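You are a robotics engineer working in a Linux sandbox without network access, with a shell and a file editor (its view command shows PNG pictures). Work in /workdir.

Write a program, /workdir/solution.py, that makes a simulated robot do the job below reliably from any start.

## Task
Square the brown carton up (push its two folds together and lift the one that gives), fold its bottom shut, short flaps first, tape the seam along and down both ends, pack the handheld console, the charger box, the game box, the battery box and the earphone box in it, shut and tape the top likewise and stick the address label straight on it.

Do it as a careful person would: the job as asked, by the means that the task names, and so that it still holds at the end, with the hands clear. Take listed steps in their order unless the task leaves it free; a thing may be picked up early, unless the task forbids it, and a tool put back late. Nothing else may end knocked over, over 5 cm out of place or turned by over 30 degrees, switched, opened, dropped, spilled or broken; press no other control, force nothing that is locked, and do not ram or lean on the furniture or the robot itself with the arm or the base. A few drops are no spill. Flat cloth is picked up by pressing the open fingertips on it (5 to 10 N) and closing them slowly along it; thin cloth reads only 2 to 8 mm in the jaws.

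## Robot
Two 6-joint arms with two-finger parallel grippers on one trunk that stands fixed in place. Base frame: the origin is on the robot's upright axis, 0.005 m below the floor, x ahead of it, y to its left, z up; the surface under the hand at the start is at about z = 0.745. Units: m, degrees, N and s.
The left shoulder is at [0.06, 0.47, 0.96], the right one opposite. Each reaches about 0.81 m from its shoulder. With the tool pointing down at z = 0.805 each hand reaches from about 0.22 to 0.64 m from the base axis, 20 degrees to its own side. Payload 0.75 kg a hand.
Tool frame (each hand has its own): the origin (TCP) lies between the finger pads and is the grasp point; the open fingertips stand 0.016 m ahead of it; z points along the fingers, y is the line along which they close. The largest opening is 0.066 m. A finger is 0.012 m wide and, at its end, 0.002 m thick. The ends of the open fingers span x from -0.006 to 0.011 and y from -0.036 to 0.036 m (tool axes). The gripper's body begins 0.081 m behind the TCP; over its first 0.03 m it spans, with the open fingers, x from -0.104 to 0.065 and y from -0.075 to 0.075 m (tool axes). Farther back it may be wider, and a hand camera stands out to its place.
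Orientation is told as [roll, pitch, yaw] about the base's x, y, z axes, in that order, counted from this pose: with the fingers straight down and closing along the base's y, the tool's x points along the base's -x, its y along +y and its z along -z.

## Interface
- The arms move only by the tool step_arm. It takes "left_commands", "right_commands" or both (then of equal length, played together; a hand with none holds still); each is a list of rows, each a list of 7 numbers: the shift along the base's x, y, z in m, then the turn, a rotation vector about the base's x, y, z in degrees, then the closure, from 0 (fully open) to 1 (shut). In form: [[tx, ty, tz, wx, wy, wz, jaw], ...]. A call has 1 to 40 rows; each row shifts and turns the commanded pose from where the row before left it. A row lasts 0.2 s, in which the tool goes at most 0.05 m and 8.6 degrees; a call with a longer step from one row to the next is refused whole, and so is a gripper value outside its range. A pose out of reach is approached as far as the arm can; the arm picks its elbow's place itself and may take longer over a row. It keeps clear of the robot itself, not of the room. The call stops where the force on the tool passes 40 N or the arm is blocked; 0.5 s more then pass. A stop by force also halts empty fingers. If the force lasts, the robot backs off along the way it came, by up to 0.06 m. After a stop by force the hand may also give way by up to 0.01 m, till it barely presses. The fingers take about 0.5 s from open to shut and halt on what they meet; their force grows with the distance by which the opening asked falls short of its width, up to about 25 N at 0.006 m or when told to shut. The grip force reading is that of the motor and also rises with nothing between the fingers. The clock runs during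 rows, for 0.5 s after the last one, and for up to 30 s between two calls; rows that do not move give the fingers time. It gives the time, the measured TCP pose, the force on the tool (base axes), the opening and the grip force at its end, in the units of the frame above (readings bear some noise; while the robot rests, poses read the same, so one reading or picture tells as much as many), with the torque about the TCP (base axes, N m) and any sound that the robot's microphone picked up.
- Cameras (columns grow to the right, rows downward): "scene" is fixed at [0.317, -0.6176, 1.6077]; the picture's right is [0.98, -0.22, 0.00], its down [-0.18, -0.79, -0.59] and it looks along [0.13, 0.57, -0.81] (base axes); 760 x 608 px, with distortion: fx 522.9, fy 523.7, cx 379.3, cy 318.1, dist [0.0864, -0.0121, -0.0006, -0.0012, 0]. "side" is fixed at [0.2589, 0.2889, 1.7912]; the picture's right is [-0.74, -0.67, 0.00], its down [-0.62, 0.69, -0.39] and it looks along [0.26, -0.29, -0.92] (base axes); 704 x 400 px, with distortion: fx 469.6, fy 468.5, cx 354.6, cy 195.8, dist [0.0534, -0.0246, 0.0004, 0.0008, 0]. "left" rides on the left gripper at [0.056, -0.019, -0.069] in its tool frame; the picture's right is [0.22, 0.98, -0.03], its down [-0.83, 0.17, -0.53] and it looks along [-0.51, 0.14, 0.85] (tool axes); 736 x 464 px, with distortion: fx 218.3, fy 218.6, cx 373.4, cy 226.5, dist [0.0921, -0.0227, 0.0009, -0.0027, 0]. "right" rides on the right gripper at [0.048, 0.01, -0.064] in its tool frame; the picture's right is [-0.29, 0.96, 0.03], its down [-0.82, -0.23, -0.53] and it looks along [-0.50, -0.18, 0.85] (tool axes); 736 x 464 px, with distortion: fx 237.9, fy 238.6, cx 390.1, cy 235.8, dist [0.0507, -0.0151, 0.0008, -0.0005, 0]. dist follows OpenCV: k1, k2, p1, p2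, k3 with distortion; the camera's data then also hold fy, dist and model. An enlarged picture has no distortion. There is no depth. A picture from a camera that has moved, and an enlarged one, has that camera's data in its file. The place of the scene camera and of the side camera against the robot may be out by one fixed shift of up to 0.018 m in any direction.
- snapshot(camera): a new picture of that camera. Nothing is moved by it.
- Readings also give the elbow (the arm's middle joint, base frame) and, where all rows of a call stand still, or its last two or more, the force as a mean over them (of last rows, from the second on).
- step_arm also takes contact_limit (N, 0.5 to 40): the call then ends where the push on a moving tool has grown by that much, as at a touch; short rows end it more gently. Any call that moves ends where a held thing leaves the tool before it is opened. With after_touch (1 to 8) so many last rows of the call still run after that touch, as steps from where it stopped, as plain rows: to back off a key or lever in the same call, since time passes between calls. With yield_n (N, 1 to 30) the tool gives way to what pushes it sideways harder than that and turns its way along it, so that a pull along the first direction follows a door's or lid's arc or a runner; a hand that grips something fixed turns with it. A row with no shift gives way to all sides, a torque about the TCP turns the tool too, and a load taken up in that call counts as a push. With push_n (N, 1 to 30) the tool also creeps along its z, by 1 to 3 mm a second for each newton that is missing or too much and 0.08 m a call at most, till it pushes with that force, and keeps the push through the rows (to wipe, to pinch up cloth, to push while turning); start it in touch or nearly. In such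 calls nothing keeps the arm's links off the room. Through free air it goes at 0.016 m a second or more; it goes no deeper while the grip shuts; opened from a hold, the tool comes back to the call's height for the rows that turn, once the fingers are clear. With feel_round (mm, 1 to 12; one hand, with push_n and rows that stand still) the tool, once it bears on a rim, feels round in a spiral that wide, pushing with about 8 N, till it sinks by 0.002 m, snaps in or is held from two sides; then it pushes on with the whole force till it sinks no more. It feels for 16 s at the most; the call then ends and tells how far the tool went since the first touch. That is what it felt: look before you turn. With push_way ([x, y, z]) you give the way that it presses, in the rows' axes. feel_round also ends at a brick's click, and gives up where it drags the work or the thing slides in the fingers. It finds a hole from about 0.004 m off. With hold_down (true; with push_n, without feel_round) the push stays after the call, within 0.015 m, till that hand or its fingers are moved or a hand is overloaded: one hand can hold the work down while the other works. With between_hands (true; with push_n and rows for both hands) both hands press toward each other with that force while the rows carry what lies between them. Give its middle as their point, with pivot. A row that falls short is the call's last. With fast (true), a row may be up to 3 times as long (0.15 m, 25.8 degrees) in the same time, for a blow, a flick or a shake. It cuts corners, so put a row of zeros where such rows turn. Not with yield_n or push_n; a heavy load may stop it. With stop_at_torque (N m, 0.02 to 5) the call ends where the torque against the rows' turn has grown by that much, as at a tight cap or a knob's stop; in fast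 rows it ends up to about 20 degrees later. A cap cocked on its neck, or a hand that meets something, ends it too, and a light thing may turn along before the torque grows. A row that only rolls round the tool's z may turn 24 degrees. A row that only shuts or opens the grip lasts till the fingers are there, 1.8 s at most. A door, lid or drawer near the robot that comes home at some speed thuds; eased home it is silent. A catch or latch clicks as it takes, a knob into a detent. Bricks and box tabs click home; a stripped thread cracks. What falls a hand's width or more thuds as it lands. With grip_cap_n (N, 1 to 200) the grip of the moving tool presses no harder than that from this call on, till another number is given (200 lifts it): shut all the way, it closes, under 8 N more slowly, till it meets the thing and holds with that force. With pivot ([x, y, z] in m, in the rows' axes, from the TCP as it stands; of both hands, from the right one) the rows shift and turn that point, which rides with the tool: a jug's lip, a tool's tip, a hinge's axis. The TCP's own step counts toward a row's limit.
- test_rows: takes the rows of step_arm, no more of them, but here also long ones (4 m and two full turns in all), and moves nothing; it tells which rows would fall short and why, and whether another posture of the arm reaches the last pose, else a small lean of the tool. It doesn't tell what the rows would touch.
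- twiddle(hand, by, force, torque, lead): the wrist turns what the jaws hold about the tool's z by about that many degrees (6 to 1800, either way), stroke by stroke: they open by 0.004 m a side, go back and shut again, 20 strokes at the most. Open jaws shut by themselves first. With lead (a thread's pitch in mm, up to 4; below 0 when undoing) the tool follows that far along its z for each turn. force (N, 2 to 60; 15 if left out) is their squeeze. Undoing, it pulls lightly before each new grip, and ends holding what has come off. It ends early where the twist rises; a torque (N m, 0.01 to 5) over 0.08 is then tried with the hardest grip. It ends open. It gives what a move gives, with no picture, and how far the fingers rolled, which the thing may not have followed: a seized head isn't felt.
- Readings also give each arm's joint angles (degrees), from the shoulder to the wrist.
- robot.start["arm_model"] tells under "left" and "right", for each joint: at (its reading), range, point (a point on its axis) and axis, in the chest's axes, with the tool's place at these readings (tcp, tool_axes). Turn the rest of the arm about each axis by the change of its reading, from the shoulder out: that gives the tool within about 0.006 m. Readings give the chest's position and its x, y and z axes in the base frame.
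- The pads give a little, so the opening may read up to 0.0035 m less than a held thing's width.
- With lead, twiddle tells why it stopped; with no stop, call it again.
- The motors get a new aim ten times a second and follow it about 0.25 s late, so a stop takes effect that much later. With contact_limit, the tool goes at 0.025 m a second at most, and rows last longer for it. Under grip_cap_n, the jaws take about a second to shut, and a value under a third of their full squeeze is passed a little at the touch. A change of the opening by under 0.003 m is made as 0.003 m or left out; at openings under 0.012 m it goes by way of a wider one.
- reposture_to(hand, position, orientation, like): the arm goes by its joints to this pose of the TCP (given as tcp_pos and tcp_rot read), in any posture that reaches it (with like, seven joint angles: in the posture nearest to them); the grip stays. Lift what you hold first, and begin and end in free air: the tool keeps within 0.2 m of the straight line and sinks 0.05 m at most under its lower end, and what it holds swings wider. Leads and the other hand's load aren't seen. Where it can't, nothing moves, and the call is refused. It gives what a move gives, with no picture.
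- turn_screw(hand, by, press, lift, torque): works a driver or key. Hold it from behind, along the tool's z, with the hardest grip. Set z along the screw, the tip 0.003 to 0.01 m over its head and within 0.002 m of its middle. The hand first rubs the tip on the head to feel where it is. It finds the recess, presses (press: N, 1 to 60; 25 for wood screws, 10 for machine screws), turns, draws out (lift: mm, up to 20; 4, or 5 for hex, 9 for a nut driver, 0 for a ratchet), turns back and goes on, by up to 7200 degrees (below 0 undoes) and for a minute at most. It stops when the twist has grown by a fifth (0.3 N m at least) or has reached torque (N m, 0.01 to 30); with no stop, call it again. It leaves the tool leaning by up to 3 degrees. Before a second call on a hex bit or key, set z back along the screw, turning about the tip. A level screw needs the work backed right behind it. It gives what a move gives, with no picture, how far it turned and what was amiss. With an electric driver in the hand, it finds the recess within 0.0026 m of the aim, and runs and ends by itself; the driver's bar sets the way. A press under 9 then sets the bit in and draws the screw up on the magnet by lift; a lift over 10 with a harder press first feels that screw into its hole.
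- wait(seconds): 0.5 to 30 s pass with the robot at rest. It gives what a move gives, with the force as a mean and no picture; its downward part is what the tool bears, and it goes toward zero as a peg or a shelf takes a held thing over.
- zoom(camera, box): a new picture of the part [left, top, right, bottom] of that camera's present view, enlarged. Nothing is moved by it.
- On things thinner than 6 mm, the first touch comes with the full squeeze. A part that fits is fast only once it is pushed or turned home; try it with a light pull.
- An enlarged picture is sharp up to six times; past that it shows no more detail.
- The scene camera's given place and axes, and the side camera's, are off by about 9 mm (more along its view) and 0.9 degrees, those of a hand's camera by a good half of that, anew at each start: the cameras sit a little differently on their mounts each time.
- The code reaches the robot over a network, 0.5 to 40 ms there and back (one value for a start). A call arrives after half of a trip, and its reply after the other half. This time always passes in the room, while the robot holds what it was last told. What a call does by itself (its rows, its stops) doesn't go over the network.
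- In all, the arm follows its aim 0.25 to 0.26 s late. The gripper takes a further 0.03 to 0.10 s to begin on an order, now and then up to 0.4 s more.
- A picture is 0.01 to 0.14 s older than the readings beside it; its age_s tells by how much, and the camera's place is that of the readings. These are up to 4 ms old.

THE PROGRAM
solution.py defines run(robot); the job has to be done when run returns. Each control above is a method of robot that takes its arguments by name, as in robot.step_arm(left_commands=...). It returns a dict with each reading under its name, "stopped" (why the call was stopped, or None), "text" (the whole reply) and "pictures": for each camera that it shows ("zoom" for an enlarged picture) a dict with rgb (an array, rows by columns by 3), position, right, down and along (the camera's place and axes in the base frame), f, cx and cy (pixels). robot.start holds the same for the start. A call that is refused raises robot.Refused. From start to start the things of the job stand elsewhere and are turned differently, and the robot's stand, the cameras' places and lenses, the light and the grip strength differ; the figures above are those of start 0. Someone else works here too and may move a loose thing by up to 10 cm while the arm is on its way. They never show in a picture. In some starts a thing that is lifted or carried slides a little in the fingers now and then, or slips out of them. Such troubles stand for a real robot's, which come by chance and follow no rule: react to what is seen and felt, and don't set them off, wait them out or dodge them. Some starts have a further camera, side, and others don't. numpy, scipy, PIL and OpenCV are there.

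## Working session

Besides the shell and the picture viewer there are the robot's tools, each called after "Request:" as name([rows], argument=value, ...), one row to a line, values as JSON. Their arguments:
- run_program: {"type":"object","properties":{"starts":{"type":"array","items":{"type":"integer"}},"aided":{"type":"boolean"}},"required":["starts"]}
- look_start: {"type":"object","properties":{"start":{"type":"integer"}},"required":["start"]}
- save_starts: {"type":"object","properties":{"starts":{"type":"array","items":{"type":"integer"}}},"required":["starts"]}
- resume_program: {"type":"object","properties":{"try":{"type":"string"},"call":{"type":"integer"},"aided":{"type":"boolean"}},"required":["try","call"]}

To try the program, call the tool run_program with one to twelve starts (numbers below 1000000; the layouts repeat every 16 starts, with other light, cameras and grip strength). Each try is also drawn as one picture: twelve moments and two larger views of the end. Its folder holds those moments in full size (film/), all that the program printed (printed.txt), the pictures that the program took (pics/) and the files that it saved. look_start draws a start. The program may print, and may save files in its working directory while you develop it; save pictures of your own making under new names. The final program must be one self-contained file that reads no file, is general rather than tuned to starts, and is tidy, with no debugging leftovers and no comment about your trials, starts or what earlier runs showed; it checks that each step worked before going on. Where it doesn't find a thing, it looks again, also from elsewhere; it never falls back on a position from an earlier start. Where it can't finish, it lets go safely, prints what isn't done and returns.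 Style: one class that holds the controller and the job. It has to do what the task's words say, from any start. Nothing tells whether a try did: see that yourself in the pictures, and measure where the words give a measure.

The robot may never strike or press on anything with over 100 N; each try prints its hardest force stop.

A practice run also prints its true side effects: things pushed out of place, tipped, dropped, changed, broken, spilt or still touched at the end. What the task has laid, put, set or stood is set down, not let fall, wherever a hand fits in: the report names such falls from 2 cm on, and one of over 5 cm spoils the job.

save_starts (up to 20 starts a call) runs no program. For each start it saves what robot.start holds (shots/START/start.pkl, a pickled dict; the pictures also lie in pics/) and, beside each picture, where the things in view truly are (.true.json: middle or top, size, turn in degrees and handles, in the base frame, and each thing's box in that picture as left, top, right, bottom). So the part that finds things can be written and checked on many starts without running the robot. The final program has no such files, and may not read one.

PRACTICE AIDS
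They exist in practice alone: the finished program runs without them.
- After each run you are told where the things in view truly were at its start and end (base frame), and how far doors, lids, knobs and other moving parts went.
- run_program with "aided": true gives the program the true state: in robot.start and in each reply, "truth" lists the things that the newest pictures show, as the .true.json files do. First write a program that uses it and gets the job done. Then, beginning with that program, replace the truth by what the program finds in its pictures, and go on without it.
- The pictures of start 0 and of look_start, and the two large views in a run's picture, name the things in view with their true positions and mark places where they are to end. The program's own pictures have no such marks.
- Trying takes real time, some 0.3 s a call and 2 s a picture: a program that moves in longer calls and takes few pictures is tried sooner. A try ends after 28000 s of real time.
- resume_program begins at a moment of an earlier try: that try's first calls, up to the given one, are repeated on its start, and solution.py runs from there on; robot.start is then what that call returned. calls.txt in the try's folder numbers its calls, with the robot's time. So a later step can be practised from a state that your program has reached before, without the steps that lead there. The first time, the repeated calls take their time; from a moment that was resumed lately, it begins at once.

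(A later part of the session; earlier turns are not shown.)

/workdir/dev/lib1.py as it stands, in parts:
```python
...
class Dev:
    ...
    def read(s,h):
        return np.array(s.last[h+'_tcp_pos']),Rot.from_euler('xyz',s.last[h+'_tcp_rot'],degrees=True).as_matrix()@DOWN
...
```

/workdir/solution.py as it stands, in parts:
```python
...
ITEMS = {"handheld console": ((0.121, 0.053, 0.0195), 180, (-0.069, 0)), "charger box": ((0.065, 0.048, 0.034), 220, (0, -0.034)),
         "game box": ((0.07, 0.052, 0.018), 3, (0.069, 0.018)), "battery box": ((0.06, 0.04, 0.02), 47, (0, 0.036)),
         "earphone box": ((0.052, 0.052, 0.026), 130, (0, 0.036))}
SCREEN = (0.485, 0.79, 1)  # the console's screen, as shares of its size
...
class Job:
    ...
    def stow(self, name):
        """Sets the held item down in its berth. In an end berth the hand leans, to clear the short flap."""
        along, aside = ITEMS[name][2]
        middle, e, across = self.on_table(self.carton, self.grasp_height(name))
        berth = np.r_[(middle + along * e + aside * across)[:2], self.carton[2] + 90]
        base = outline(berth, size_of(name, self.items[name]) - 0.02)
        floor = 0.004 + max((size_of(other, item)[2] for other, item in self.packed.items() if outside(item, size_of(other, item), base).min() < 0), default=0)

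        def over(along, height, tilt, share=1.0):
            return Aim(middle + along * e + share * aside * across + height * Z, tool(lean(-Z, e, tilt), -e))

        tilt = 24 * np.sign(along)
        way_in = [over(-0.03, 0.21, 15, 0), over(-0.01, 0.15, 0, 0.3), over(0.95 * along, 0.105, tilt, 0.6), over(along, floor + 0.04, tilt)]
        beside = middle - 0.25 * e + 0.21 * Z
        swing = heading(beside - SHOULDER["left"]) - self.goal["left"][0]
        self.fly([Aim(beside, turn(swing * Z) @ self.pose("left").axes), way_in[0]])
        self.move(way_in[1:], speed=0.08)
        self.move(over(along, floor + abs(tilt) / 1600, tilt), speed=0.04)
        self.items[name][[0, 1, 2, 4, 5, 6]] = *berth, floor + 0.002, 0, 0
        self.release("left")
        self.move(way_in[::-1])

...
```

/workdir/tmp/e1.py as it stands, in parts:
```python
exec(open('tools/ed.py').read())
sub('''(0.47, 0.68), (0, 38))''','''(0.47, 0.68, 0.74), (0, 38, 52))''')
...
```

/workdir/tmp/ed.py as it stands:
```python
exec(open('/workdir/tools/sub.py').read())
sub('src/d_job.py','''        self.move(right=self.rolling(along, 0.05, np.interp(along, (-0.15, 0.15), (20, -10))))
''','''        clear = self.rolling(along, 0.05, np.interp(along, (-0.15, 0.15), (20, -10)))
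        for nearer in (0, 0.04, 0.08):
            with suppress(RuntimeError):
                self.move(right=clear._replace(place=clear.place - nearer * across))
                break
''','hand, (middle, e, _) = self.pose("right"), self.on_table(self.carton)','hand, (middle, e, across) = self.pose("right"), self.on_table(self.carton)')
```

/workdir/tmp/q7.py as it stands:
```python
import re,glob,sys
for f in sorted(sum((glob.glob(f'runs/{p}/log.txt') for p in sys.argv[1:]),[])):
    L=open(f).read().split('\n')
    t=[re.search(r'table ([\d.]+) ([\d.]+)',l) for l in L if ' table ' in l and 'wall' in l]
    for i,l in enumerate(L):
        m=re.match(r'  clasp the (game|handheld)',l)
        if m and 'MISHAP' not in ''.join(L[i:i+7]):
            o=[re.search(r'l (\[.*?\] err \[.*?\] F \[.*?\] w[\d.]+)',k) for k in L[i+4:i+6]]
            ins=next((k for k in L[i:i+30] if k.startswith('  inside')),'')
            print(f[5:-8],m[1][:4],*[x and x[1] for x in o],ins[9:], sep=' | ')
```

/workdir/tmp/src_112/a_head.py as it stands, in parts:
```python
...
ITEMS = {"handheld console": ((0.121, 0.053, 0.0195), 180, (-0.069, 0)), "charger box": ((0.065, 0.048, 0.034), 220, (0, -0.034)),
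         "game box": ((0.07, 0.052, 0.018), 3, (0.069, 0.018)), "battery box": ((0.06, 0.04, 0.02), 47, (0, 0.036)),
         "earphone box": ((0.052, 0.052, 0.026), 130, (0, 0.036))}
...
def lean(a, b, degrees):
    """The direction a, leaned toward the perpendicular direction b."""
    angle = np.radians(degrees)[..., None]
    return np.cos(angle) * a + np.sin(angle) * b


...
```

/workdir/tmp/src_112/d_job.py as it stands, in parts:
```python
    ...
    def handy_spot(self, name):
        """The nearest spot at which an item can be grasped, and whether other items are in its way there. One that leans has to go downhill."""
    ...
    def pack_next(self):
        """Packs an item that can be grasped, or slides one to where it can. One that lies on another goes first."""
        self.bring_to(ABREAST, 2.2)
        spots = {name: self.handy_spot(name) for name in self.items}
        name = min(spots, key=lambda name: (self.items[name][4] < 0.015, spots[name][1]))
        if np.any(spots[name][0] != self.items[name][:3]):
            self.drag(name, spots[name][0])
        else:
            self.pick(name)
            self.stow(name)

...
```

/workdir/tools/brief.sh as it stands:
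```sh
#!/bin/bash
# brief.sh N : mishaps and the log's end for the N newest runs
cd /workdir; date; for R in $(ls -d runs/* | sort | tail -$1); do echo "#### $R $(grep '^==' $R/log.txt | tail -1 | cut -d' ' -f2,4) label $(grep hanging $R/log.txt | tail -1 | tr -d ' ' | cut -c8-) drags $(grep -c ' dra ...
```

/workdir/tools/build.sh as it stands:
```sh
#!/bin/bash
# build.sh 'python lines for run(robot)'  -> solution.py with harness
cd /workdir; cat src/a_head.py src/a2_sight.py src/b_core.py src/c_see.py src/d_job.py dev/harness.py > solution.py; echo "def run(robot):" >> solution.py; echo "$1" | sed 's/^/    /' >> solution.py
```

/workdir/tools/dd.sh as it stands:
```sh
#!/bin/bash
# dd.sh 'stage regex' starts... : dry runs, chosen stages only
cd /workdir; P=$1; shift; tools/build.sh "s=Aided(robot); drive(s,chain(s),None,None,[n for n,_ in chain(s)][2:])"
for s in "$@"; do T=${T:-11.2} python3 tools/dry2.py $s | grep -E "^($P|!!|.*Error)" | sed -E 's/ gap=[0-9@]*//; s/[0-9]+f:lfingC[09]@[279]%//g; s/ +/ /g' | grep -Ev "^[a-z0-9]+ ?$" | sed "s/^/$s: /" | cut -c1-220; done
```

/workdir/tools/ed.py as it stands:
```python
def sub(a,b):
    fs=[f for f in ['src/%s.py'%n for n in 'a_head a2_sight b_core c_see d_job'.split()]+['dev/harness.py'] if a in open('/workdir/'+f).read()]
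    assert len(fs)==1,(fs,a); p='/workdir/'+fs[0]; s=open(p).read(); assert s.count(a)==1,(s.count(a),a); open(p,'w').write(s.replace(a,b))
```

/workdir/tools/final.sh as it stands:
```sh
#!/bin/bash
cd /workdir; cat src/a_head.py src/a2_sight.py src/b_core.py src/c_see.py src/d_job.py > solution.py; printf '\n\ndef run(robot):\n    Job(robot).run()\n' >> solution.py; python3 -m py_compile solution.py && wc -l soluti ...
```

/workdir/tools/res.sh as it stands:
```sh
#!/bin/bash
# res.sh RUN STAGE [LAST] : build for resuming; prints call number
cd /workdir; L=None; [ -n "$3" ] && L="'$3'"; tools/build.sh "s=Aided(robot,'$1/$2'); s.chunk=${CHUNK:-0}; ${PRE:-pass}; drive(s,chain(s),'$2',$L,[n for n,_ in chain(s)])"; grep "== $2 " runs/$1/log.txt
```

View /workdir/tmp/v.png

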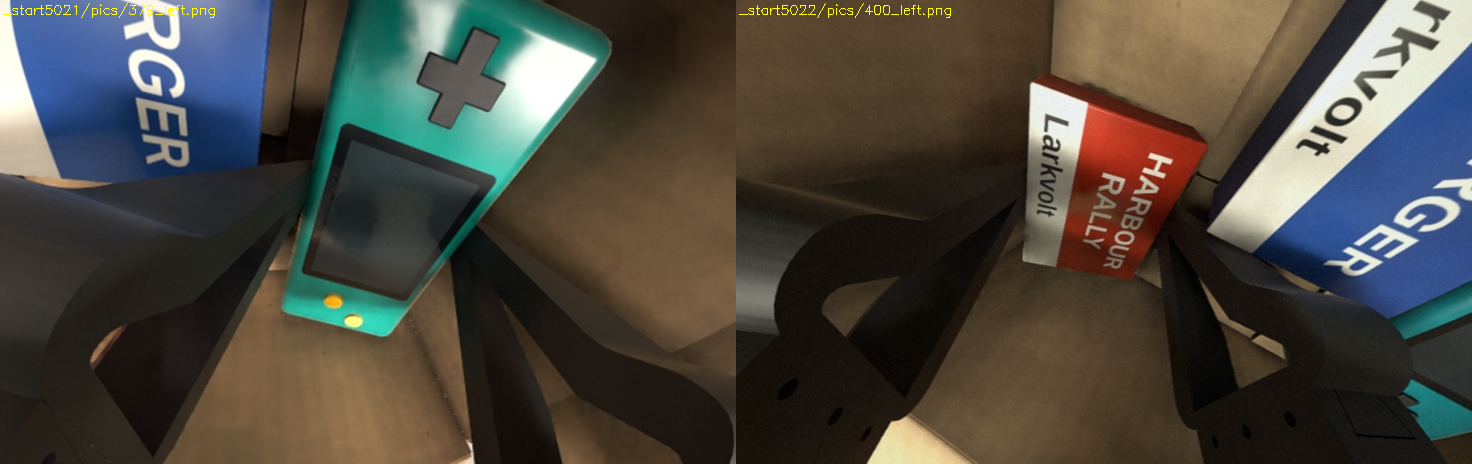

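```bash
cd /workdir && grep -n "def see_items" -A32 src/c_see.py | cut -c1-190; cat tools/mc.py | head -50; grep -n "^LONG\|SHORT" src/a_head.py | head -3
```

```text
128:    def see_items(self, *views):
129-        """Finds the items not yet known to be packed, by their colours or where they were stowed, from more and more places."""
130-        stowed = {name: item for name, item in self.items.items() if self.in_carton(item)}
131-        self.items, views, at = {}, list(views), np.array([0.5, 0.35, self.table + 0.025])
132-        for sweep, targets in enumerate(SWEEPS):
133-            for target in targets:
134-                self.fly(self.vantage("left", np.array([0.2 + 0.3 * target[0], 0.21 + 0.5 * target[1], 1.13]), np.r_[target, at[2]]))
135-                views.append(self.eye_view("left"))
136-            fixed = self.look(at + 0.05 * Y, 0.27 + 0.1 * sweep, [])
137-            for name, (_, hue, _) in ITEMS.items():
138-                if name not in (*self.packed, *self.items):
139-                    spots = patches(views + fixed, hue, at, (0.33, 0.4 + 0.04 * sweep), 3)
140-                    item, score = max(self.item_fits(views + fixed, name, spots, stowed), key=lambda found: found[1])
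141-                    if score > 0.25:
142-                        (self.packed if self.in_carton(item) else self.items)[name] = item
143-            if len(self.items) + len(self.packed) == len(ITEMS):
144-                return
145-        self.packed.update({name: item for name, item in stowed.items() if name not in (*self.packed, *self.items)})
146-        if not self.items and len(self.packed) < len(ITEMS):
147-            raise RuntimeError("an item is not to be seen")
148-
149-    def see_packing(self):
150-        """Finds the carton, which items are in it, and where the others are."""
151-        self.see_carton()
152-        middle, e, across = self.on_table(self.carton, 0.23)
153-        self.fly(Aim(middle - 0.05 * e - 0.025 * across, tool(lean(-Z, e, 14), -e), 0))
154-        self.see_items(self.eye_view("left"))
155-
156-    def find_things(self):
157-        """Finds the label, the gun and the table's height, the items, the two boards, the wall on the left and the flat carton."""
158-        self.see_label()
159-        self.gun[3] = self.label[3] - 0.046
160-        self.see_gun()
"""mc.py N seed : kinematic Monte Carlo of pack_next with moved items"""
import sys,os,glob,pickle,numpy as np
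os.environ['DRY']='1'; os.chdir('/workdir/tmp'); G={'__name__':'sol'}; exec(compile(open('/workdir/solution.py').read(),'/workdir/solution.py','exec'),G); globals().update({k:v for k,v in G.items() if k not in('print','__name__')})
st=pickle.load(open('/workdir/shots/0/start.pkl','rb')); J=[]
class R:
    start=st
    def __getattr__(s,n):
        def out(**k):
            o=dict(st,pictures=dict(st['pictures'],zoom=st['pictures']['scene'])); j=J[0]
            for h in HANDS:
                a=forward(h,j.goal[h]-j.offset[h]); o[h+'_tcp_pos']=a.place-TIP*a.axes[:,2]; o[h+'_tcp_rot']=Rotation.from_matrix(a.axes@DOWN).as_euler('xyz',degrees=True); o[h+'_width']=getattr(j,'expect',0) or .066*(1-j.jaw[h])
            return o
        return out
runs={int(f.split('start')[1].split('/')[0])%16:f[14:-4] for f in sorted(glob.glob('/workdir/runs/*/pack.pkl')) if f[14:17]>='089' and os.path.exists(f[:-8]+'table.pkl')}
play=Job.play; L={}
def spy(j,paths):
    qs=[j.goal['left']]+[p[0] for p in paths.get('left',[])]; who=[f.name for f in traceback.extract_stack() if f.name in('drag','pick','stow','looks','see_items')][0]
    for q,p in zip(qs[1:],paths.get('left',[])):
        a=forward('left',q); H=a.place+p[2]*.0014+HULL@a.axes.T
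        for k,v in (('bench',(H[:,::2]-(.205,.83)).max(1).min()),('wall',j.gap_to_wall(H)),('arm',j.gap_to_wall(np.array([a.wrist,a.elbow]))-.04)):
            if v<L.get(k,(0.002,))[0]: L[k]=(round(v,3),who)
    play(j,paths)
Job.play=spy; rng=np.random.default_rng(int(sys.argv[2])); bad=0; nd=[]
for n in range(int(sys.argv[1])):
    lay=list(runs)[rng.integers(len(runs))]; j=Aided(R(),runs[lay]); J[:]=[j]; j.call('wait'); name=list(ITEMS)[rng.integers(5)]; it=j.items[name]
    if j.__dict__.get('wall') is None: continue
    it[:2]+=rng.uniform(0,.1)*level(rng.uniform(0,360))[0][:2]; it[2]=rng.uniform(-90,90); j.items={name:it}
    if j.gap_to_wall(np.c_[outline(it,size_of(name,it)),np.zeros(25)])<0.005 or it[0]<.22: continue
    j.dragged=[name]*int(os.environ.get('N',0)); L.clear(); p0=it[:3].copy(); err=''
    try:
        for k in range(5):
            j.pack_next(); next(j.looks(j.on_table(j.carton,.1)[0],.2,BOTH_EYES))
            if j.packed: break
        else: err='stuck'
    except RuntimeError as e: err=str(e)+' '+[f.name for f in traceback.extract_tb(sys.exc_info()[2])][-4]
    nd.append(k)
    if err or L: bad+=1; print(lay,name[:4],p0.round(3),'wall %.3f'%j.gap_to_wall(np.r_[p0[:2],0]),k,err,{k:(float(v[0]),v[1]) for k,v in L.items()})
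print(sorted(runs),bad,len(nd),np.bincount(nd))
43:LONG, SHORT, DEEP, FLAP = 0.224, 0.153, 0.101, 0.075
```

```bash
cd /workdir && python3 - <<'E'
exec(open('tools/ed.py').read())
sub('3, (0.069, 0.018))','3, (0.069, 0.028))')
sub('''        """Packs an item that can be grasped, or slides one to where it can. One that lies on another goes first."""
''','''        """Packs the next item if it can be grasped, or slides it to where it can.

        One that lies on another goes first. If the next is hemmed in, an end berth is filled while the hand has room to lean."""
''')
sub('''        spots = {name: self.handy_spot(name) for name in self.items}
        name = min(spots, key=lambda name: (self.items[name][4] < 0.015, spots[name][1]))
''','''        spots, due = {name: self.handy_spot(name) for name in self.items}, next(iter(self.items))
        name = min(spots, key=lambda name: (self.items[name][4] < 0.015, spots[name][1], name != due, not ITEMS[name][2][0]))
''')
E
sed -n '/    def achieve/,/^$/p' src/d_job.py; tools/dd.sh 'nothing' ; python3 tools/mc.py 60 5 | tail -8; tools/res.sh 110_start138 pack pack
```

```text
    def achieve(self, step, see, done, failure, tries=4):
        """Repeats a step till it is seen to have worked."""
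        while not done():
            if not tries:
                raise RuntimeError(failure)
            tries -= 1
            try:
                step()
            except RuntimeError as mishap:
                failure = str(mishap)
                self.withdraw()
            see()

[0, 1, 2, 3, 4, 5, 6, 7, 8, 9, 10, 11, 12, 13, 14, 15] 0 59 [42 17]
== pack call 267 t 479 cpu 42
```

```bash
cd /workdir && tools/dd.sh 'nothing'; tail -3 solution.py | cut -c1-200
```

```text
DRY = bool(os.environ.get('DRY')); QUICK = False
def run(robot):
    s=Aided(robot); drive(s,chain(s),None,None,[n for n,_ in chain(s)][2:])
```

Request:
run_program(starts=[6013,6010,6014,6002,6011,6001], aided=true)

```text
start 6013: the program ran to its end; ended at 981 s after 555 calls; force stops 0; side effects: none; picture: runs/119_start6013/film.png
truly, at the start (base frame, m): brown carton middle [0.473, 0.128, 0.744], turned -93.0 degrees; handheld console middle [0.734, 0.376, 0.761], turned 48.0 degrees; brown carton inside top [0.428, 0.131, 0.821], turned -93.0 degrees; charger box middle [0.692, 0.458, 0.768], turned -12.0 degrees; game box middle [0.622, 0.372, 0.76], turned -76.0 degrees; battery box middle [0.576, 0.541, 0.761], turned -99.0 degrees; earphone box middle [0.549, 0.429, 0.764], turned -52.0 degrees; address label middle [0.422, -0.364, 0.826], turned -88.0 degrees; brown carton back bottom flap middle [0.376, -0.017, 0.754], turned to 0.0 degrees (shut 90.0, open 0.0); brown carton right bottom flap middle [0.379, -0.052, 0.747], turned to -0.0 degrees (shut 90.0, open 0.0); brown carton back wall middle [0.465, -0.021, 0.754], turned to 178.0 degrees (shut 90.0, open 0.0); brown carton front bottom flap middle [0.384, 0.133, 0.744], turned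 to 0.0 degrees (shut 90.0, open 0.0); brown carton left bottom flap middle [0.39, 0.168, 0.751], turned to 0.0 degrees (shut 90.0, open 0.0); brown carton back top flap middle [0.554, -0.026, 0.754], turned to 0.0 degrees (shut 90.0, open 0.0); brown carton right top flap middle [0.548, -0.061, 0.747], turned to -0.0 degrees (shut 90.0, open 0.0); brown carton left wall middle [0.474, 0.163, 0.751], turned to 2.0 degrees (shut 90.0, open 0.0)
truly, at the end (base frame, m): brown carton middle [0.52, 0.039, 0.795], turned -67.0 degrees; handheld console middle [0.424, 0.073, 0.76], turned 20.0 degrees; brown carton inside top [0.449, 0.01, 0.75], turned -67.0 degrees; charger box middle [0.42, -0.002, 0.763], turned 23.0 degrees; game box middle [0.506, -0.044, 0.759], turned 21.0 degrees; battery box middle [0.485, 0.024, 0.756], turned 23.0 degrees; earphone box middle [0.485, 0.026, 0.78], turned -67.0 degrees; address label middle [0.427, -0.002, 0.848], turned -158.0 degrees; brown carton left top flap middle [0.421, 0.077, 0.842], turned to 89.9 degrees (shut 90.0, open 0.0); brown carton left wall middle [0.406, 0.112, 0.795], turned to 89.3 degrees (shut 90.0, open 0.0); brown carton back top flap middle [0.413, -0.006, 0.846], turned to 90.2 degrees (shut 90.0, open 0.0); brown carton front top flap middle [0.484, 0.025, 0.846], turned to 90.2 degrees (shut 90.0, open 0.0); brown carton back wall middle [0.378, -0.021, 0.795], turned to 90.7 degrees (shut 90.0, open 0.0); brown carton left bottom flap middle [0.421, 0.077, 0.748], turned to 89.7 degrees (shut 90.0, open 0.0); brown carton right top flap middle [0.477, -0.059, 0.842], turned to 89.9 degrees (shut 90.0, open 0.0); brown carton back bottom flap middle [0.413, -0.006, 0.744], turned to 90.0 degrees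 (shut 90.0, open 0.0)
truly, parts that move: brown carton back bottom flap turns from 90 (shut) to 0 (open) degrees: 0 at the start, -2.2 to 90.3 on the way, 90 at the end; brown carton right bottom flap turns from 90 (shut) to 0 (open) degrees: -0 at the start, -0 to 141 on the way, 89.8 at the end; brown carton back wall turns from 90 (shut) to 0 (open) degrees: 178 at the start, 45 to 178 on the way, 90.7 at the end; brown carton front bottom flap turns from 90 (shut) to 0 (open) degrees: 0 at the start, 0 to 90.3 on the way, 90 at the end; brown carton left bottom flap turns from 90 (shut) to 0 (open) degrees: 0 at the start, 0 to 141.2 on the way, 89.7 at the end; brown carton back top flap turns from 90 (shut) to 0 (open) degrees: 0 at the start, -105.4 to 90.3 on the way, 90.2 at the end; brown carton right top flap turns from 90 (shut) to 0 (open) degrees: -0 at the start, -0 to 141.3 on the way, 89.9 at the end; brown carton left wall turns from 90 (shut) to 0 (open) degrees: 2 at the start, 2 to 89.7 on the way, 89.3 at the end

start 6010: the program ran to its end; ended at 1032 s after 579 calls; force stops 0; side effects: handheld console was let fall 2 cm into its place; picture: runs/119_start6010/film.png
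truly, at the start (base frame, m): handheld console middle [0.703, 0.539, 0.754], turned -83.0 degrees; brown carton inside top [0.438, 0.246, 0.815], turned -99.0 degrees; charger box middle [0.607, 0.56, 0.762], turned -162.0 degrees; game box middle [0.619, 0.462, 0.754], turned -46.0 degrees; battery box middle [0.524, 0.571, 0.755], turned 179.0 degrees; earphone box middle [0.496, 0.478, 0.758], turned 45.0 degrees; address label middle [0.408, -0.381, 0.82], turned -86.0 degrees; brown carton back bottom flap middle [0.372, 0.105, 0.748], turned to 0.0 degrees (shut 90.0, open 0.0); brown carton right wall middle [0.454, 0.057, 0.741], turned to 2.0 degrees (shut 90.0, open 0.0); brown carton back wall middle [0.46, 0.092, 0.748], turned to 178.0 degrees (shut 90.0, open 0.0); brown carton right top flap middle [0.539, 0.044, 0.741], turned to -0.0 degrees (shut 90.0, open 0.0); brown carton back top flap middle [0.548, 0.078, 0.748], turned to 0.0 degrees (shut 90.0, open 0.0); brown carton front bottom flap middle [0.394, 0.253, 0.738], turned to 0.0 degrees (shut 90.0, open 0.0); red tape gun middle [0.466, -0.253, 0.774], turned 14.0 degrees; brown carton left bottom flap middle [0.403, 0.287, 0.745], turned to 0.0 degrees (shut 90.0, open 0.0); brown carton left wall middle [0.487, 0.274, 0.745], turned to 2.0 degrees (shut 90.0, open 0.0)
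truly, at the end (base frame, m): brown carton middle [0.513, 0.038, 0.789], turned -68.0 degrees; handheld console middle [0.413, 0.079, 0.754], turned 21.0 degrees; brown carton inside top [0.442, 0.009, 0.744], turned -68.0 degrees; charger box middle [0.411, -0.006, 0.758], turned -160.0 degrees; game box middle [0.497, -0.043, 0.753], turned 21.0 degrees; battery box middle [0.482, 0.022, 0.75], turned -159.0 degrees; earphone box middle [0.48, 0.021, 0.774], turned 112.0 degrees; address label middle [0.416, -0.002, 0.842], turned -158.0 degrees; brown carton left top flap middle [0.415, 0.077, 0.836], turned to 89.9 degrees (shut 90.0, open 0.0); brown carton left wall middle [0.4, 0.112, 0.789], turned to 89.3 degrees (shut 90.0, open 0.0); brown carton back top flap middle [0.407, -0.007, 0.84], turned to 90.3 degrees (shut 90.0, open 0.0); brown carton front top flap middle [0.478, 0.024, 0.84], turned to 90.2 degrees (shut 90.0, open 0.0); brown carton back wall middle [0.371, -0.021, 0.789], turned to 90.7 degrees (shut 90.0, open 0.0); brown carton left bottom flap middle [0.415, 0.077, 0.742], turned to 89.7 degrees (shut 90.0, open 0.0); brown carton right top flap middle [0.47, -0.06, 0.836], turned to 89.9 degrees (shut 90.0, open 0.0); brown carton back bottom flap middle [0.407, -0.007, 0.738], turned to 90.0 degrees (shut 90.0, open 0.0)
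truly, parts that move: brown carton back bottom flap turns from 90 (shut) to 0 (open) degrees: 0 at the start, -2.8 to 90.3 on the way, 90 at the end; brown carton right wall turns from 90 (shut) to 0 (open) degrees: 2 at the start, 2 to 135 on the way, 89.3 at the end; brown carton back wall turns from 90 (shut) to 0 (open) degrees: 178 at the start, 45 to 178 on the way, 90.7 at the end; brown carton right top flap turns from 90 (shut) to 0 (open) degrees: -0 at the start, -0 to 140.8 on the way, 89.9 at the end; brown carton back top flap turns from 90 (shut) to 0 (open) degrees: 0 at the start, -105.3 to 90.3 on the way, 90.3 at the end; brown carton front bottom flap turns from 90 (shut) to 0 (open) degrees: 0 at the start, 0 to 90.3 on the way, 90 at the end; brown carton left bottom flap turns from 90 (shut) to 0 (open) degrees: 0 at the start, 0 to 141.4 on the way, 89.7 at the end; brown carton left wall turns from 90 (shut) to 0 (open) degrees: 2 at the start, 2 to 89.7 on the way, 89.3 at the end

start 6014: the program ran to its end; ended at 1017 s after 590 calls; force stops 0; side effects: none; picture: runs/119_start6014/film.png
truly, at the start (base frame, m): brown carton middle [0.462, 0.116, 0.737], turned -96.0 degrees; handheld console middle [0.514, 0.419, 0.753], turned -110.0 degrees; brown carton inside top [0.418, 0.121, 0.814], turned -96.0 degrees; charger box middle [0.588, 0.404, 0.762], turned 67.0 degrees; game box middle [0.607, 0.512, 0.753], turned 5.0 degrees; battery box middle [0.705, 0.376, 0.754], turned 57.0 degrees; earphone box middle [0.705, 0.504, 0.758], turned 64.0 degrees; address label middle [0.341, -0.365, 0.819], turned -101.0 degrees; brown carton back bottom flap middle [0.358, -0.023, 0.746], turned to 0.0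 degrees (shut 90.0, open 0.0); brown carton right bottom flap middle [0.358, -0.059, 0.74], turned to -0.0 degrees (shut 90.0, open 0.0); brown carton back wall middle [0.446, -0.033, 0.746], turned to 178.0 degrees (shut 90.0, open 0.0); brown carton front bottom flap middle [0.374, 0.126, 0.737], turned to 0.0 degrees (shut 90.0, open 0.0); brown carton left bottom flap middle [0.382, 0.16, 0.744], turned to 0.0 degrees (shut 90.0, open 0.0); brown carton back top flap middle [0.534, -0.043, 0.746], turned to 0.0 degrees (shut 90.0, open 0.0); brown carton left wall middle [0.466, 0.151, 0.744], turned to 2.0 degrees (shut 90.0, open 0.0); brown carton front top flap middle [0.551, 0.106, 0.737], turned to 0.0 degrees (shut 90.0, open 0.0)
truly, at the end (base frame, m): brown carton middle [0.51, 0.042, 0.788], turned -66.0 degrees; handheld console middle [0.41, 0.074, 0.753], turned -157.0 degrees; brown carton inside top [0.44, 0.01, 0.743], turned -66.0 degrees; charger box middle [0.407, -0.004, 0.757], turned 24.0 degrees; game box middle [0.496, -0.04, 0.752], turned 22.0 degrees; battery box middle [0.472, 0.025, 0.75], turned 23.0 degrees; earphone box middle [0.469, 0.026, 0.775], turned -154.0 degrees; address label middle [0.413, 0.0, 0.84], turned -156.0 degrees; brown carton left top flap middle [0.41, 0.077, 0.835], turned to 89.9 degrees (shut 90.0, open 0.0); brown carton left wall middle [0.394, 0.112, 0.788], turned to 89.5 degrees (shut 90.0, open 0.0); brown carton back top flap middle [0.405, -0.006, 0.838], turned to 90.3 degrees (shut 90.0, open 0.0); brown carton front top flap middle [0.475, 0.026, 0.838], turned to 90.2 degrees (shut 90.0, open 0.0); brown carton left bottom flap middle [0.41, 0.077, 0.741], turned to 89.7 degrees (shut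 90.0, open 0.0); brown carton back wall middle [0.37, -0.022, 0.788], turned to 90.5 degrees (shut 90.0, open 0.0); brown carton right top flap middle [0.469, -0.057, 0.835], turned to 89.9 degrees (shut 90.0, open 0.0); label feeder middle [0.366, -0.371, 0.781], turned -100.0 degrees
truly, parts that move: brown carton back bottom flap turns from 90 (shut) to 0 (open) degrees: 0 at the start, -2 to 90.3 on the way, 90 at the end; brown carton right bottom flap turns from 90 (shut) to 0 (open) degrees: -0 at the start, -0 to 140.7 on the way, 89.7 at the end; brown carton back wall turns from 90 (shut) to 0 (open) degrees: 178 at the start, 45 to 178 on the way, 90.5 at the end; brown carton front bottom flap turns from 90 (shut) to 0 (open) degrees: 0 at the start, 0 to 90.3 on the way, 90 at the end; brown carton left bottom flap turns from 90 (shut) to 0 (open) degrees: 0 at the start, 0 to 140.6 on the way, 89.7 at the end; brown carton back top flap turns from 90 (shut) to 0 (open) degrees: 0 at the start, -104.4 to 90.3 on the way, 90.3 at the end; brown carton left wall turns from 90 (shut) to 0 (open) degrees: 2 at the start, 2 to 91 on the way, 89.5 at the end; brown carton front top flap turns from 90 (shut) to 0 (open) degrees: 0 at the start, -108.4 to 90.3 on the way, 90.2 at the end

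start 6002: the program ran to its end; ended at 975 s after 563 calls; force stops 0; side effects: none; picture: runs/119_start6002/film.png
truly, at the start (base frame, m): brown carton middle [0.488, 0.083, 0.747], turned -103.0 degrees; handheld console middle [0.648, 0.497, 0.763], turned -30.0 degrees; brown carton inside top [0.445, 0.094, 0.823], turned -103.0 degrees; charger box middle [0.567, 0.448, 0.769], turned 82.0 degrees; game box middle [0.667, 0.397, 0.761], turned -105.0 degrees; battery box middle [0.543, 0.336, 0.762], turned -75.0 degrees; earphone box middle [0.669, 0.278, 0.765], turned 10.0 degrees; address label middle [0.333, -0.416, 0.828], turned -103.0 degrees; brown carton back bottom flap middle [0.367, -0.042, 0.756], turned to 0.0 degrees (shut 90.0, open 0.0); brown carton right bottom flap middle [0.362, -0.077, 0.749], turned to -0.0 degrees (shut 90.0, open 0.0); brown carton back wall middle [0.453, -0.063, 0.756], turned to 178.0 degrees (shut 90.0, open 0.0); brown carton right wall middle [0.445, -0.097, 0.749], turned to 2.0 degrees (shut 90.0, open 0.0); brown carton front bottom flap middle [0.402, 0.104, 0.747], turned to 0.0 degrees (shut 90.0, open 0.0); brown carton left bottom flap middle [0.413, 0.137, 0.753], turned to 0.0 degrees (shut 90.0, open 0.0); brown carton back top flap middle [0.54, -0.083, 0.756], turned to 0.0 degrees (shut 90.0, open 0.0); brown carton right top flap middle [0.528, -0.116, 0.749], turned to -0.0 degrees (shut 90.0, open 0.0)
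truly, at the end (base frame, m): brown carton middle [0.513, 0.034, 0.797], turned -68.0 degrees; handheld console middle [0.415, 0.067, 0.762], turned 22.0 degrees; brown carton inside top [0.442, 0.005, 0.753], turned -68.0 degrees; charger box middle [0.411, -0.007, 0.764], turned -157.0 degrees; game box middle [0.497, -0.05, 0.76], turned -161.0 degrees; battery box middle [0.479, 0.019, 0.758], turned 23.0 degrees; earphone box middle [0.477, 0.019, 0.779], turned 21.0 degrees; address label middle [0.418, -0.003, 0.85], turned -157.0 degrees; brown carton left top flap middle [0.414, 0.073, 0.844], turned to 89.9 degrees (shut 90.0, open 0.0); brown carton left wall middle [0.399, 0.108, 0.797], turned to 89.3 degrees (shut 90.0, open 0.0); brown carton back top flap middle [0.407, -0.011, 0.848], turned to 90.2 degrees (shut 90.0, open 0.0); brown carton front top flap middle [0.477, 0.02, 0.848], turned to 90.2 degrees (shut 90.0, open 0.0); brown carton back wall middle [0.371, -0.026, 0.797], turned to 90.7 degrees (shut 90.0, open 0.0); brown carton left bottom flap middle [0.414, 0.073, 0.75], turned to 89.7 degrees (shut 90.0, open 0.0); brown carton right top flap middle [0.47, -0.064, 0.844], turned to 89.9 degrees (shut 90.0, open 0.0); label feeder middle [0.356, -0.421, 0.79], turned -103.0 degrees
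truly, parts that move: brown carton back bottom flap turns from 90 (shut) to 0 (open) degrees: 0 at the start, -2.2 to 90.3 on the way, 90 at the end; brown carton right bottom flap turns from 90 (shut) to 0 (open) degrees: -0 at the start, -0 to 140.9 on the way, 89.7 at the end; brown carton back wall turns from 90 (shut) to 0 (open) degrees: 178 at the start, 45 to 178 on the way, 90.7 at the end; brown carton right wall turns from 90 (shut) to 0 (open) degrees: 2 at the start, 2 to 135 on the way, 89.3 at the end; brown carton front bottom flap turns from 90 (shut) to 0 (open) degrees: 0 at the start, 0 to 90.3 on the way, 90 at the end; brown carton left bottom flap turns from 90 (shut) to 0 (open) degrees: 0 at the start, 0 to 141.9 on the way, 89.7 at the end; brown carton back top flap turns from 90 (shut) to 0 (open) degrees: 0 at the start, -105.1 to 90.3 on the way, 90.2 at the end; brown carton right top flap turns from 90 (shut) to 0 (open) degrees: -0 at the start, -0 to 141.2 on the way, 89.9 at the end

start 6011: the program ran to its end; ended at 958 s after 548 calls; force stops 0; side effects: none; picture: runs/119_start6011/film.png
truly, at the start (base frame, m): brown carton middle [0.381, 0.1, 0.736], turned -90.0 degrees; handheld console middle [0.709, 0.311, 0.752], turned -112.0 degrees; brown carton inside top [0.336, 0.1, 0.813], turned -90.0 degrees; charger box middle [0.627, 0.412, 0.758], turned 138.0 degrees; game box middle [0.57, 0.315, 0.751], turned 171.0 degrees; battery box middle [0.541, 0.457, 0.752], turned 16.0 degrees; earphone box middle [0.489, 0.376, 0.755], turned -109.0 degrees; address label middle [0.339, -0.36, 0.818], turned -92.0 degrees; brown carton back bottom flap middle [0.291, -0.05, 0.745], turned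 to 0.0 degrees (shut 90.0, open 0.0); brown carton back wall middle [0.38, -0.05, 0.745], turned to 178.0 degrees (shut 90.0, open 0.0); black job board middle [0.586, 0.361, 0.738], turned 59.0 degrees; brown carton front bottom flap middle [0.292, 0.1, 0.736], turned to 0.0 degrees (shut 90.0, open 0.0); brown carton left bottom flap middle [0.296, 0.135, 0.743], turned to 0.0 degrees (shut 90.0, open 0.0); brown carton back top flap middle [0.468, -0.051, 0.745], turned to 0.0 degrees (shut 90.0, open 0.0); brown carton left wall middle [0.381, 0.135, 0.743], turned to 2.0 degrees (shut 90.0, open 0.0); brown carton left top flap middle [0.466, 0.134, 0.743], turned to 0.0 degrees (shut 90.0, open 0.0)
truly, at the end (base frame, m): brown carton middle [0.511, 0.039, 0.787], turned -68.0 degrees; handheld console middle [0.415, 0.074, 0.751], turned -157.0 degrees; brown carton inside top [0.44, 0.01, 0.742], turned -68.0 degrees; charger box middle [0.413, -0.004, 0.754], turned -157.0 degrees; game box middle [0.493, -0.045, 0.75], turned -158.0 degrees; battery box middle [0.479, 0.024, 0.747], turned 22.0 degrees; earphone box middle [0.477, 0.026, 0.769], turned -68.0 degrees; address label middle [0.414, 0.002, 0.839], turned -158.0 degrees; brown carton left top flap middle [0.412, 0.078, 0.834], turned to 90.0 degrees (shut 90.0, open 0.0); brown carton left wall middle [0.397, 0.113, 0.787], turned to 89.5 degrees (shut 90.0, open 0.0); brown carton back top flap middle [0.404, -0.005, 0.837], turned to 90.3 degrees (shut 90.0, open 0.0); brown carton front top flap middle [0.475, 0.025, 0.837], turned to 90.2 degrees (shut 90.0, open 0.0); brown carton left bottom flap middle [0.412, 0.078, 0.74], turned to 89.7 degrees (shut 90.0, open 0.0); brown carton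 back wall middle [0.369, -0.02, 0.787], turned to 90.5 degrees (shut 90.0, open 0.0); brown carton right top flap middle [0.468, -0.058, 0.834], turned to 90.0 degrees (shut 90.0, open 0.0); label feeder middle [0.363, -0.362, 0.78], turned -91.0 degrees
truly, parts that move: brown carton back bottom flap turns from 90 (shut) to 0 (open) degrees: 0 at the start, -2.3 to 90.3 on the way, 90 at the end; brown carton back wall turns from 90 (shut) to 0 (open) degrees: 178 at the start, 45 to 178 on the way, 90.5 at the end; brown carton front bottom flap turns from 90 (shut) to 0 (open) degrees: 0 at the start, 0 to 90.3 on the way, 90 at the end; brown carton left bottom flap turns from 90 (shut) to 0 (open) degrees: 0 at the start, 0 to 141.1 on the way, 89.7 at the end; brown carton back top flap turns from 90 (shut) to 0 (open) degrees: 0 at the start, -106.5 to 90.3 on the way, 90.3 at the end; brown carton left wall turns from 90 (shut) to 0 (open) degrees: 2 at the start, 2 to 90.3 on the way, 89.5 at the end; brown carton left top flap turns from 90 (shut) to 0 (open) degrees: 0 at the start, 0 to 141.7 on the way, 90 at the end; brown carton right wall turns from 90 (shut) to 0 (open) degrees: 2 at the start, 2 to 135 on the way, 89.5 at the end

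start 6001: the program ran to its end; ended at 960 s after 547 calls; force stops 0; side effects: none; picture: runs/119_start6001/film.png
truly, at the start (base frame, m): brown carton middle [0.496, 0.059, 0.737], turned -115.0 degrees; handheld console middle [0.456, 0.378, 0.753], turned 21.0 degrees; brown carton inside top [0.456, 0.078, 0.813], turned -115.0 degrees; charger box middle [0.499, 0.296, 0.76], turned 163.0 degrees; game box middle [0.57, 0.385, 0.752], turned 83.0 degrees; battery box middle [0.623, 0.263, 0.753], turned 15.0 degrees; earphone box middle [0.651, 0.373, 0.756], turned 165.0 degrees; address label middle [0.408, -0.401, 0.818], turned -96.0 degrees; brown carton back bottom flap middle [0.352, -0.039, 0.746], turned to 0.0 degrees (shut 90.0, open 0.0); brown carton right bottom flap middle [0.34, -0.072, 0.739], turned to -0.0 degrees (shut 90.0, open 0.0); brown carton right wall middle [0.417, -0.108, 0.739], turned to 2.0 degrees (shut 90.0, open 0.0); brown carton back wall middle [0.432, -0.076, 0.746], turned to 178.0 degrees (shut 90.0, open 0.0); brown carton front bottom flap middle [0.416, 0.097, 0.737], turned to 0.0 degrees (shut 90.0, open 0.0); brown carton right top flap middle [0.494, -0.144, 0.739], turned to -0.0 degrees (shut 90.0, open 0.0); brown carton back top flap middle [0.513, -0.114, 0.746], turned to 0.0 degrees (shut 90.0, open 0.0); black job board middle [0.568, 0.354, 0.739], turned -117.0 degrees
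truly, at the end (base frame, m): brown carton middle [0.516, 0.038, 0.787], turned -68.0 degrees; handheld console middle [0.418, 0.074, 0.752], turned 21.0 degrees; brown carton inside top [0.445, 0.009, 0.743], turned -68.0 degrees; charger box middle [0.414, -0.002, 0.756], turned -158.0 degrees; game box middle [0.498, -0.045, 0.751], turned 22.0 degrees; battery box middle [0.483, 0.026, 0.749], turned 21.0 degrees; earphone box middle [0.48, 0.025, 0.772], turned -159.0 degrees; address label middle [0.422, 0.0, 0.84], turned -157.0 degrees; brown carton left top flap middle [0.418, 0.076, 0.834], turned to 90.0 degrees (shut 90.0, open 0.0); brown carton left wall middle [0.403, 0.112, 0.787], turned to 89.4 degrees (shut 90.0, open 0.0); brown carton back top flap middle [0.41, -0.007, 0.838], turned to 90.3 degrees (shut 90.0, open 0.0); brown carton front top flap middle [0.481, 0.024, 0.838], turned to 90.2 degrees (shut 90.0, open 0.0); brown carton left bottom flap middle [0.418, 0.076, 0.74], turned to 89.7 degrees (shut 90.0, open 0.0); brown carton back wall middle [0.375, -0.022, 0.787], turned to 90.6 degrees (shut 90.0, open 0.0); brown carton right top flap middle [0.473, -0.06, 0.834], turned to 90.0 degrees (shut 90.0, open 0.0); brown carton back bottom flap middle [0.41, -0.007, 0.737], turned to 90.0 degrees (shut 90.0, open 0.0)
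truly, parts that move: brown carton back bottom flap turns from 90 (shut) to 0 (open) degrees: 0 at the start, -2.9 to 90.3 on the way, 90 at the end; brown carton right bottom flap turns from 90 (shut) to 0 (open) degrees: -0 at the start, -0 to 140.8 on the way, 89.7 at the end; brown carton right wall turns from 90 (shut) to 0 (open) degrees: 2 at the start, 2 to 135 on the way, 89.4 at the end; brown carton back wall turns from 90 (shut) to 0 (open) degrees: 178 at the start, 45 to 178 on the way, 90.6 at the end; brown carton front bottom flap turns from 90 (shut) to 0 (open) degrees: 0 at the start, 0 to 90.3 on the way, 90 at the end; brown carton right top flap turns from 90 (shut) to 0 (open) degrees: -0 at the start, -0 to 141.1 on the way, 90 at the end; brown carton back top flap turns from 90 (shut) to 0 (open) degrees: 0 at the start, -103.5 to 90.3 on the way, 90.3 at the end; brown carton left bottom flap turns from 90 (shut) to 0 (open) degrees: 0 at the start, 0 to 140.8 on the way, 89.7 at the end
```

```bash
cd /workdir && tools/final.sh; tools/brief.sh 6; python3 tmp/q7.py '119_*' | sort -t'|' -k2,2 -s; for d in runs/119_*; do echo $d $(grep -E "^  (clasp the [hcgbe][a-z]* (con|box)|drag)" $d/log.txt | awk '{print ($1=="drag")? "d:"$2 : $3}'); done
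```

```text
1489 solution.py
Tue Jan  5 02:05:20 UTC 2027
#### runs/119_start6001 end 547 label [2.0,2.7,0.8][7,2,1][0.47]#84 drags 2 tapes 2
#### runs/119_start6002 end 563 label [2.4,3.2,0.2][1,0,0][0.68]#86 drags 2 tapes 2
#### runs/119_start6010 end 579 label [0.1,0.6,-0.8][0,0,-1][0.59]#86 drags 2 tapes 2
#### runs/119_start6011 end 548 label [1.4,3.1,-0.4][0,3,0][0.53]#81 drags 1 tapes 2
#### runs/119_start6013 end 555 label [3.8,0.3,-0.2][10,1,-1][0.63]#88 drags 3 tapes 2
#### runs/119_start6014 end 590 label [-0.1,1.8,-0.2][-2,2,0][0.65]#92 drags 2 tapes 2
pack MISHAP 360 in row 5 (left hand): the held thing left the tool; the commanded pose is now the measured one
119_start6001 | game | [447, -22, 765] err [0, 0, 3] F [-4, 4, 1] w51.8 | [447, -22, 764] err [0, 0, 2] F [-3, 2, 1] w62.8 | gam[70, 31, 15]/0
119_start6002 | game | [453, -21, 775] err [1, -1, 4] F [-2, 2, 1] w47.1 | [453, -20, 772] err [1, 0, 1] F [2, -2, 0] w58.2 | gam[75, 27, 15]/0
119_start6010 | game | [453, -21, 764] err [2, 0, 4] F [0, 1, 1] w52.2 | [452, -21, 762] err [1, 0, 2] F [-3, 5, 0] w63.0 | gam[72, 29, 18]/0
119_start6011 | game | [447, -22, 760] err [0, -1, 2] F [-3, 5, 2] w47.2 | [447, -21, 758] err [0, 0, -1] F [-10, 10, 0] w58.0 | gam[71, 27, 16]/0
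119_start6013 | game | [463, -14, 769] err [1, 0, 4] F [0, 1, 2] w51.3 | [463, -13, 767] err [0, 0, 2] F [2, -2, 0] w62.6 | gam[70, 37, 19]/0
119_start6014 | game | [452, -20, 765] err [4, 1, 5] F [1, -1, 2] w54.9 | [451, -20, 763] err [3, 1, 3] F [-5, 4, 0] w66.0 | gam[69, 28, 18]/0
119_start6001 | hand | [429, 117, 762] err [-1, 1, 0] F [-5, 6, 0] w53.0 | [430, 117, 762] err [0, 0, 0] F [1, -1, -2] w64.1 | han[-70, 2, 15]/0
119_start6002 | hand | [430, 118, 773] err [-1, -1, 2] F [-1, 0, -1] w54.0 | [430, 118, 772] err [-1, -1, 2] F [-1, 2, -1] w65.1 | han[-64, -2, 16]/0
119_start6010 | hand | [434, 117, 768] err [2, -1, 8] F [-5, 6, 8] w53.6 | [435, 117, 764] err [3, -1, 4] F [1, 0, 3] w63.9 | han[-76, 0, 19]/0
119_start6011 | hand | [428, 119, 759] err [0, 0, 1] F [-3, 4, -1] w51.5 | [429, 119, 758] err [0, 0, -1] F [-7, 7, -2] w62.6 | han[-68, 0, 17]/0
119_start6013 | hand | [438, 125, 766] err [1, -1, 1] F [0, -2, 0] w54.1 | [438, 126, 764] err [1, 0, -1] F [1, -1, -1] w64.9 | han[-70, 7, 20]/0
119_start6014 | hand | [427, 119, 761] err [0, 1, 1] F [-3, 3, -1] w54.6 | [427, 119, 758] err [0, 1, -2] F [1, -2, -1] w65.7 | han[-71, -3, 18]/0
runs/119_start6001 handheld charger game d:battery battery d:earphone earphone
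runs/119_start6002 handheld charger d:game game battery d:earphone earphone
runs/119_start6010 game charger d:handheld handheld d:battery battery earphone
runs/119_start6011 game d:handheld handheld charger battery earphone
runs/119_start6013 game d:handheld d:handheld handheld d:charger charger battery earphone
runs/119_start6014 handheld charger game d:battery battery battery d:earphone earphone
```

```bash
cd /workdir && grep -n "ITEMS\[[a-z]*\]\[2\]\|ITEMS.items\|ITEMS.values" src/*.py dev/harness.py | cut -c1-160; grep -n -B2 "^ITEMS" src/a_head.py
```

```text
src/c_see.py:137:            for name, (_, hue, _) in ITEMS.items():
src/d_job.py:469:        along, aside = ITEMS[name][2]
src/d_job.py:495:        name = min(spots, key=lambda name: (self.items[name][4] < 0.015, spots[name][1], name != due, not ITEMS[name][2][0]))
52-
53-# What is packed: usual size, hue, and berth along and across the seam. Those that share a berth are stacked.
54:ITEMS = {"handheld console": ((0.121, 0.053, 0.0195), 180, (-0.069, 0)), "charger box": ((0.065, 0.048, 0.034), 220, (0, -0.034)),
```

```bash
cd /workdir && python3 - <<'E'
exec(open('tools/ed.py').read())
sub("usual size, hue, and berth along and across the seam. Those","usual size, hue, and berth (along and across the seam, and how the hand leans there). Those")
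sub('(-0.069, 0))','(-0.069, 0, -24))')
sub('220, (0, -0.034))','220, (0.006, -0.034, 0))')
sub('(0.069, 0.028))','(0.069, 0.028, 24))')
sub('47, (0, 0.036))','47, (0, 0.036, 0))')
sub('130, (0, 0.036))','130, (0, 0.036, 0))')
sub('along, aside = ITEMS[name][2]','along, aside, tilt = ITEMS[name][2]')
sub('        tilt = 24 * np.sign(along)\n','')
sub('not ITEMS[name][2][0]','not ITEMS[name][2][2]')
E
tools/dd.sh nothing; python3 tools/mc.py 40 7 | tail -4; tools/final.sh; diff tmp/solution_112.py solution.py; cp solution.py tmp/solution_120.py; python3 -m pyflakes solution.py 2>&1 | head
```

```text
13 hand [ 0.821  0.378 45.536] wall 0.293 0 the left hand cannot get to [0.78 0.39 0.83] move {}
[0, 1, 2, 3, 4, 5, 6, 7, 8, 9, 10, 11, 12, 13, 14, 15] 1 39 [27 12]
1488 solution.py
53,56c53,56
< # What is packed: usual size, hue, and berth along and across the seam. Those that share a berth are stacked.
< ITEMS = {"handheld console": ((0.121, 0.053, 0.0195), 180, (-0.069, 0)), "charger box": ((0.065, 0.048, 0.034), 220, (0, -0.034)),
<          "game box": ((0.07, 0.052, 0.018), 3, (0.069, 0.018)), "battery box": ((0.06, 0.04, 0.02), 47, (0, 0.036)),
<          "earphone box": ((0.052, 0.052, 0.026), 130, (0, 0.036))}
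---
> # What is packed: usual size, hue, and berth (along and across the seam, and how the hand leans there). Those that share a berth are stacked.
> ITEMS = {"handheld console": ((0.121, 0.053, 0.0195), 180, (-0.069, 0, -24)), "charger box": ((0.065, 0.048, 0.034), 220, (0.006, -0.034, 0)),
>          "game box": ((0.07, 0.052, 0.018), 3, (0.069, 0.028, 24)), "battery box": ((0.06, 0.04, 0.02), 47, (0, 0.036, 0)),
>          "earphone box": ((0.052, 0.052, 0.026), 130, (0, 0.036, 0))}
1359c1359
<         along, aside = ITEMS[name][2]
---
>         along, aside, tilt = ITEMS[name][2]
1368d1367
<         tilt = 24 * np.sign(along)
1380c1379,1381
<         """Packs an item that can be grasped, or slides one to where it can. One that lies on another goes first."""
---
>         """Packs the next item if it can be grasped, or slides it to where it can.
> 
>         One that lies on another goes first. If the next is hemmed in, an end berth is filled while the hand has room to lean."""
1382,1383c1383,1384
<         spots = {name: self.handy_spot(name) for name in self.items}
<         name = min(spots, key=lambda name: (self.items[name][4] < 0.015, spots[name][1]))
---
>         spots, due = {name: self.handy_spot(name) for name in self.items}, next(iter(self.items))
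>         name = min(spots, key=lambda name: (self.items[name][4] < 0.015, spots[name][1], name != due, not ITEMS[name][2][2]))
python3.13: No module named pyflakes
```

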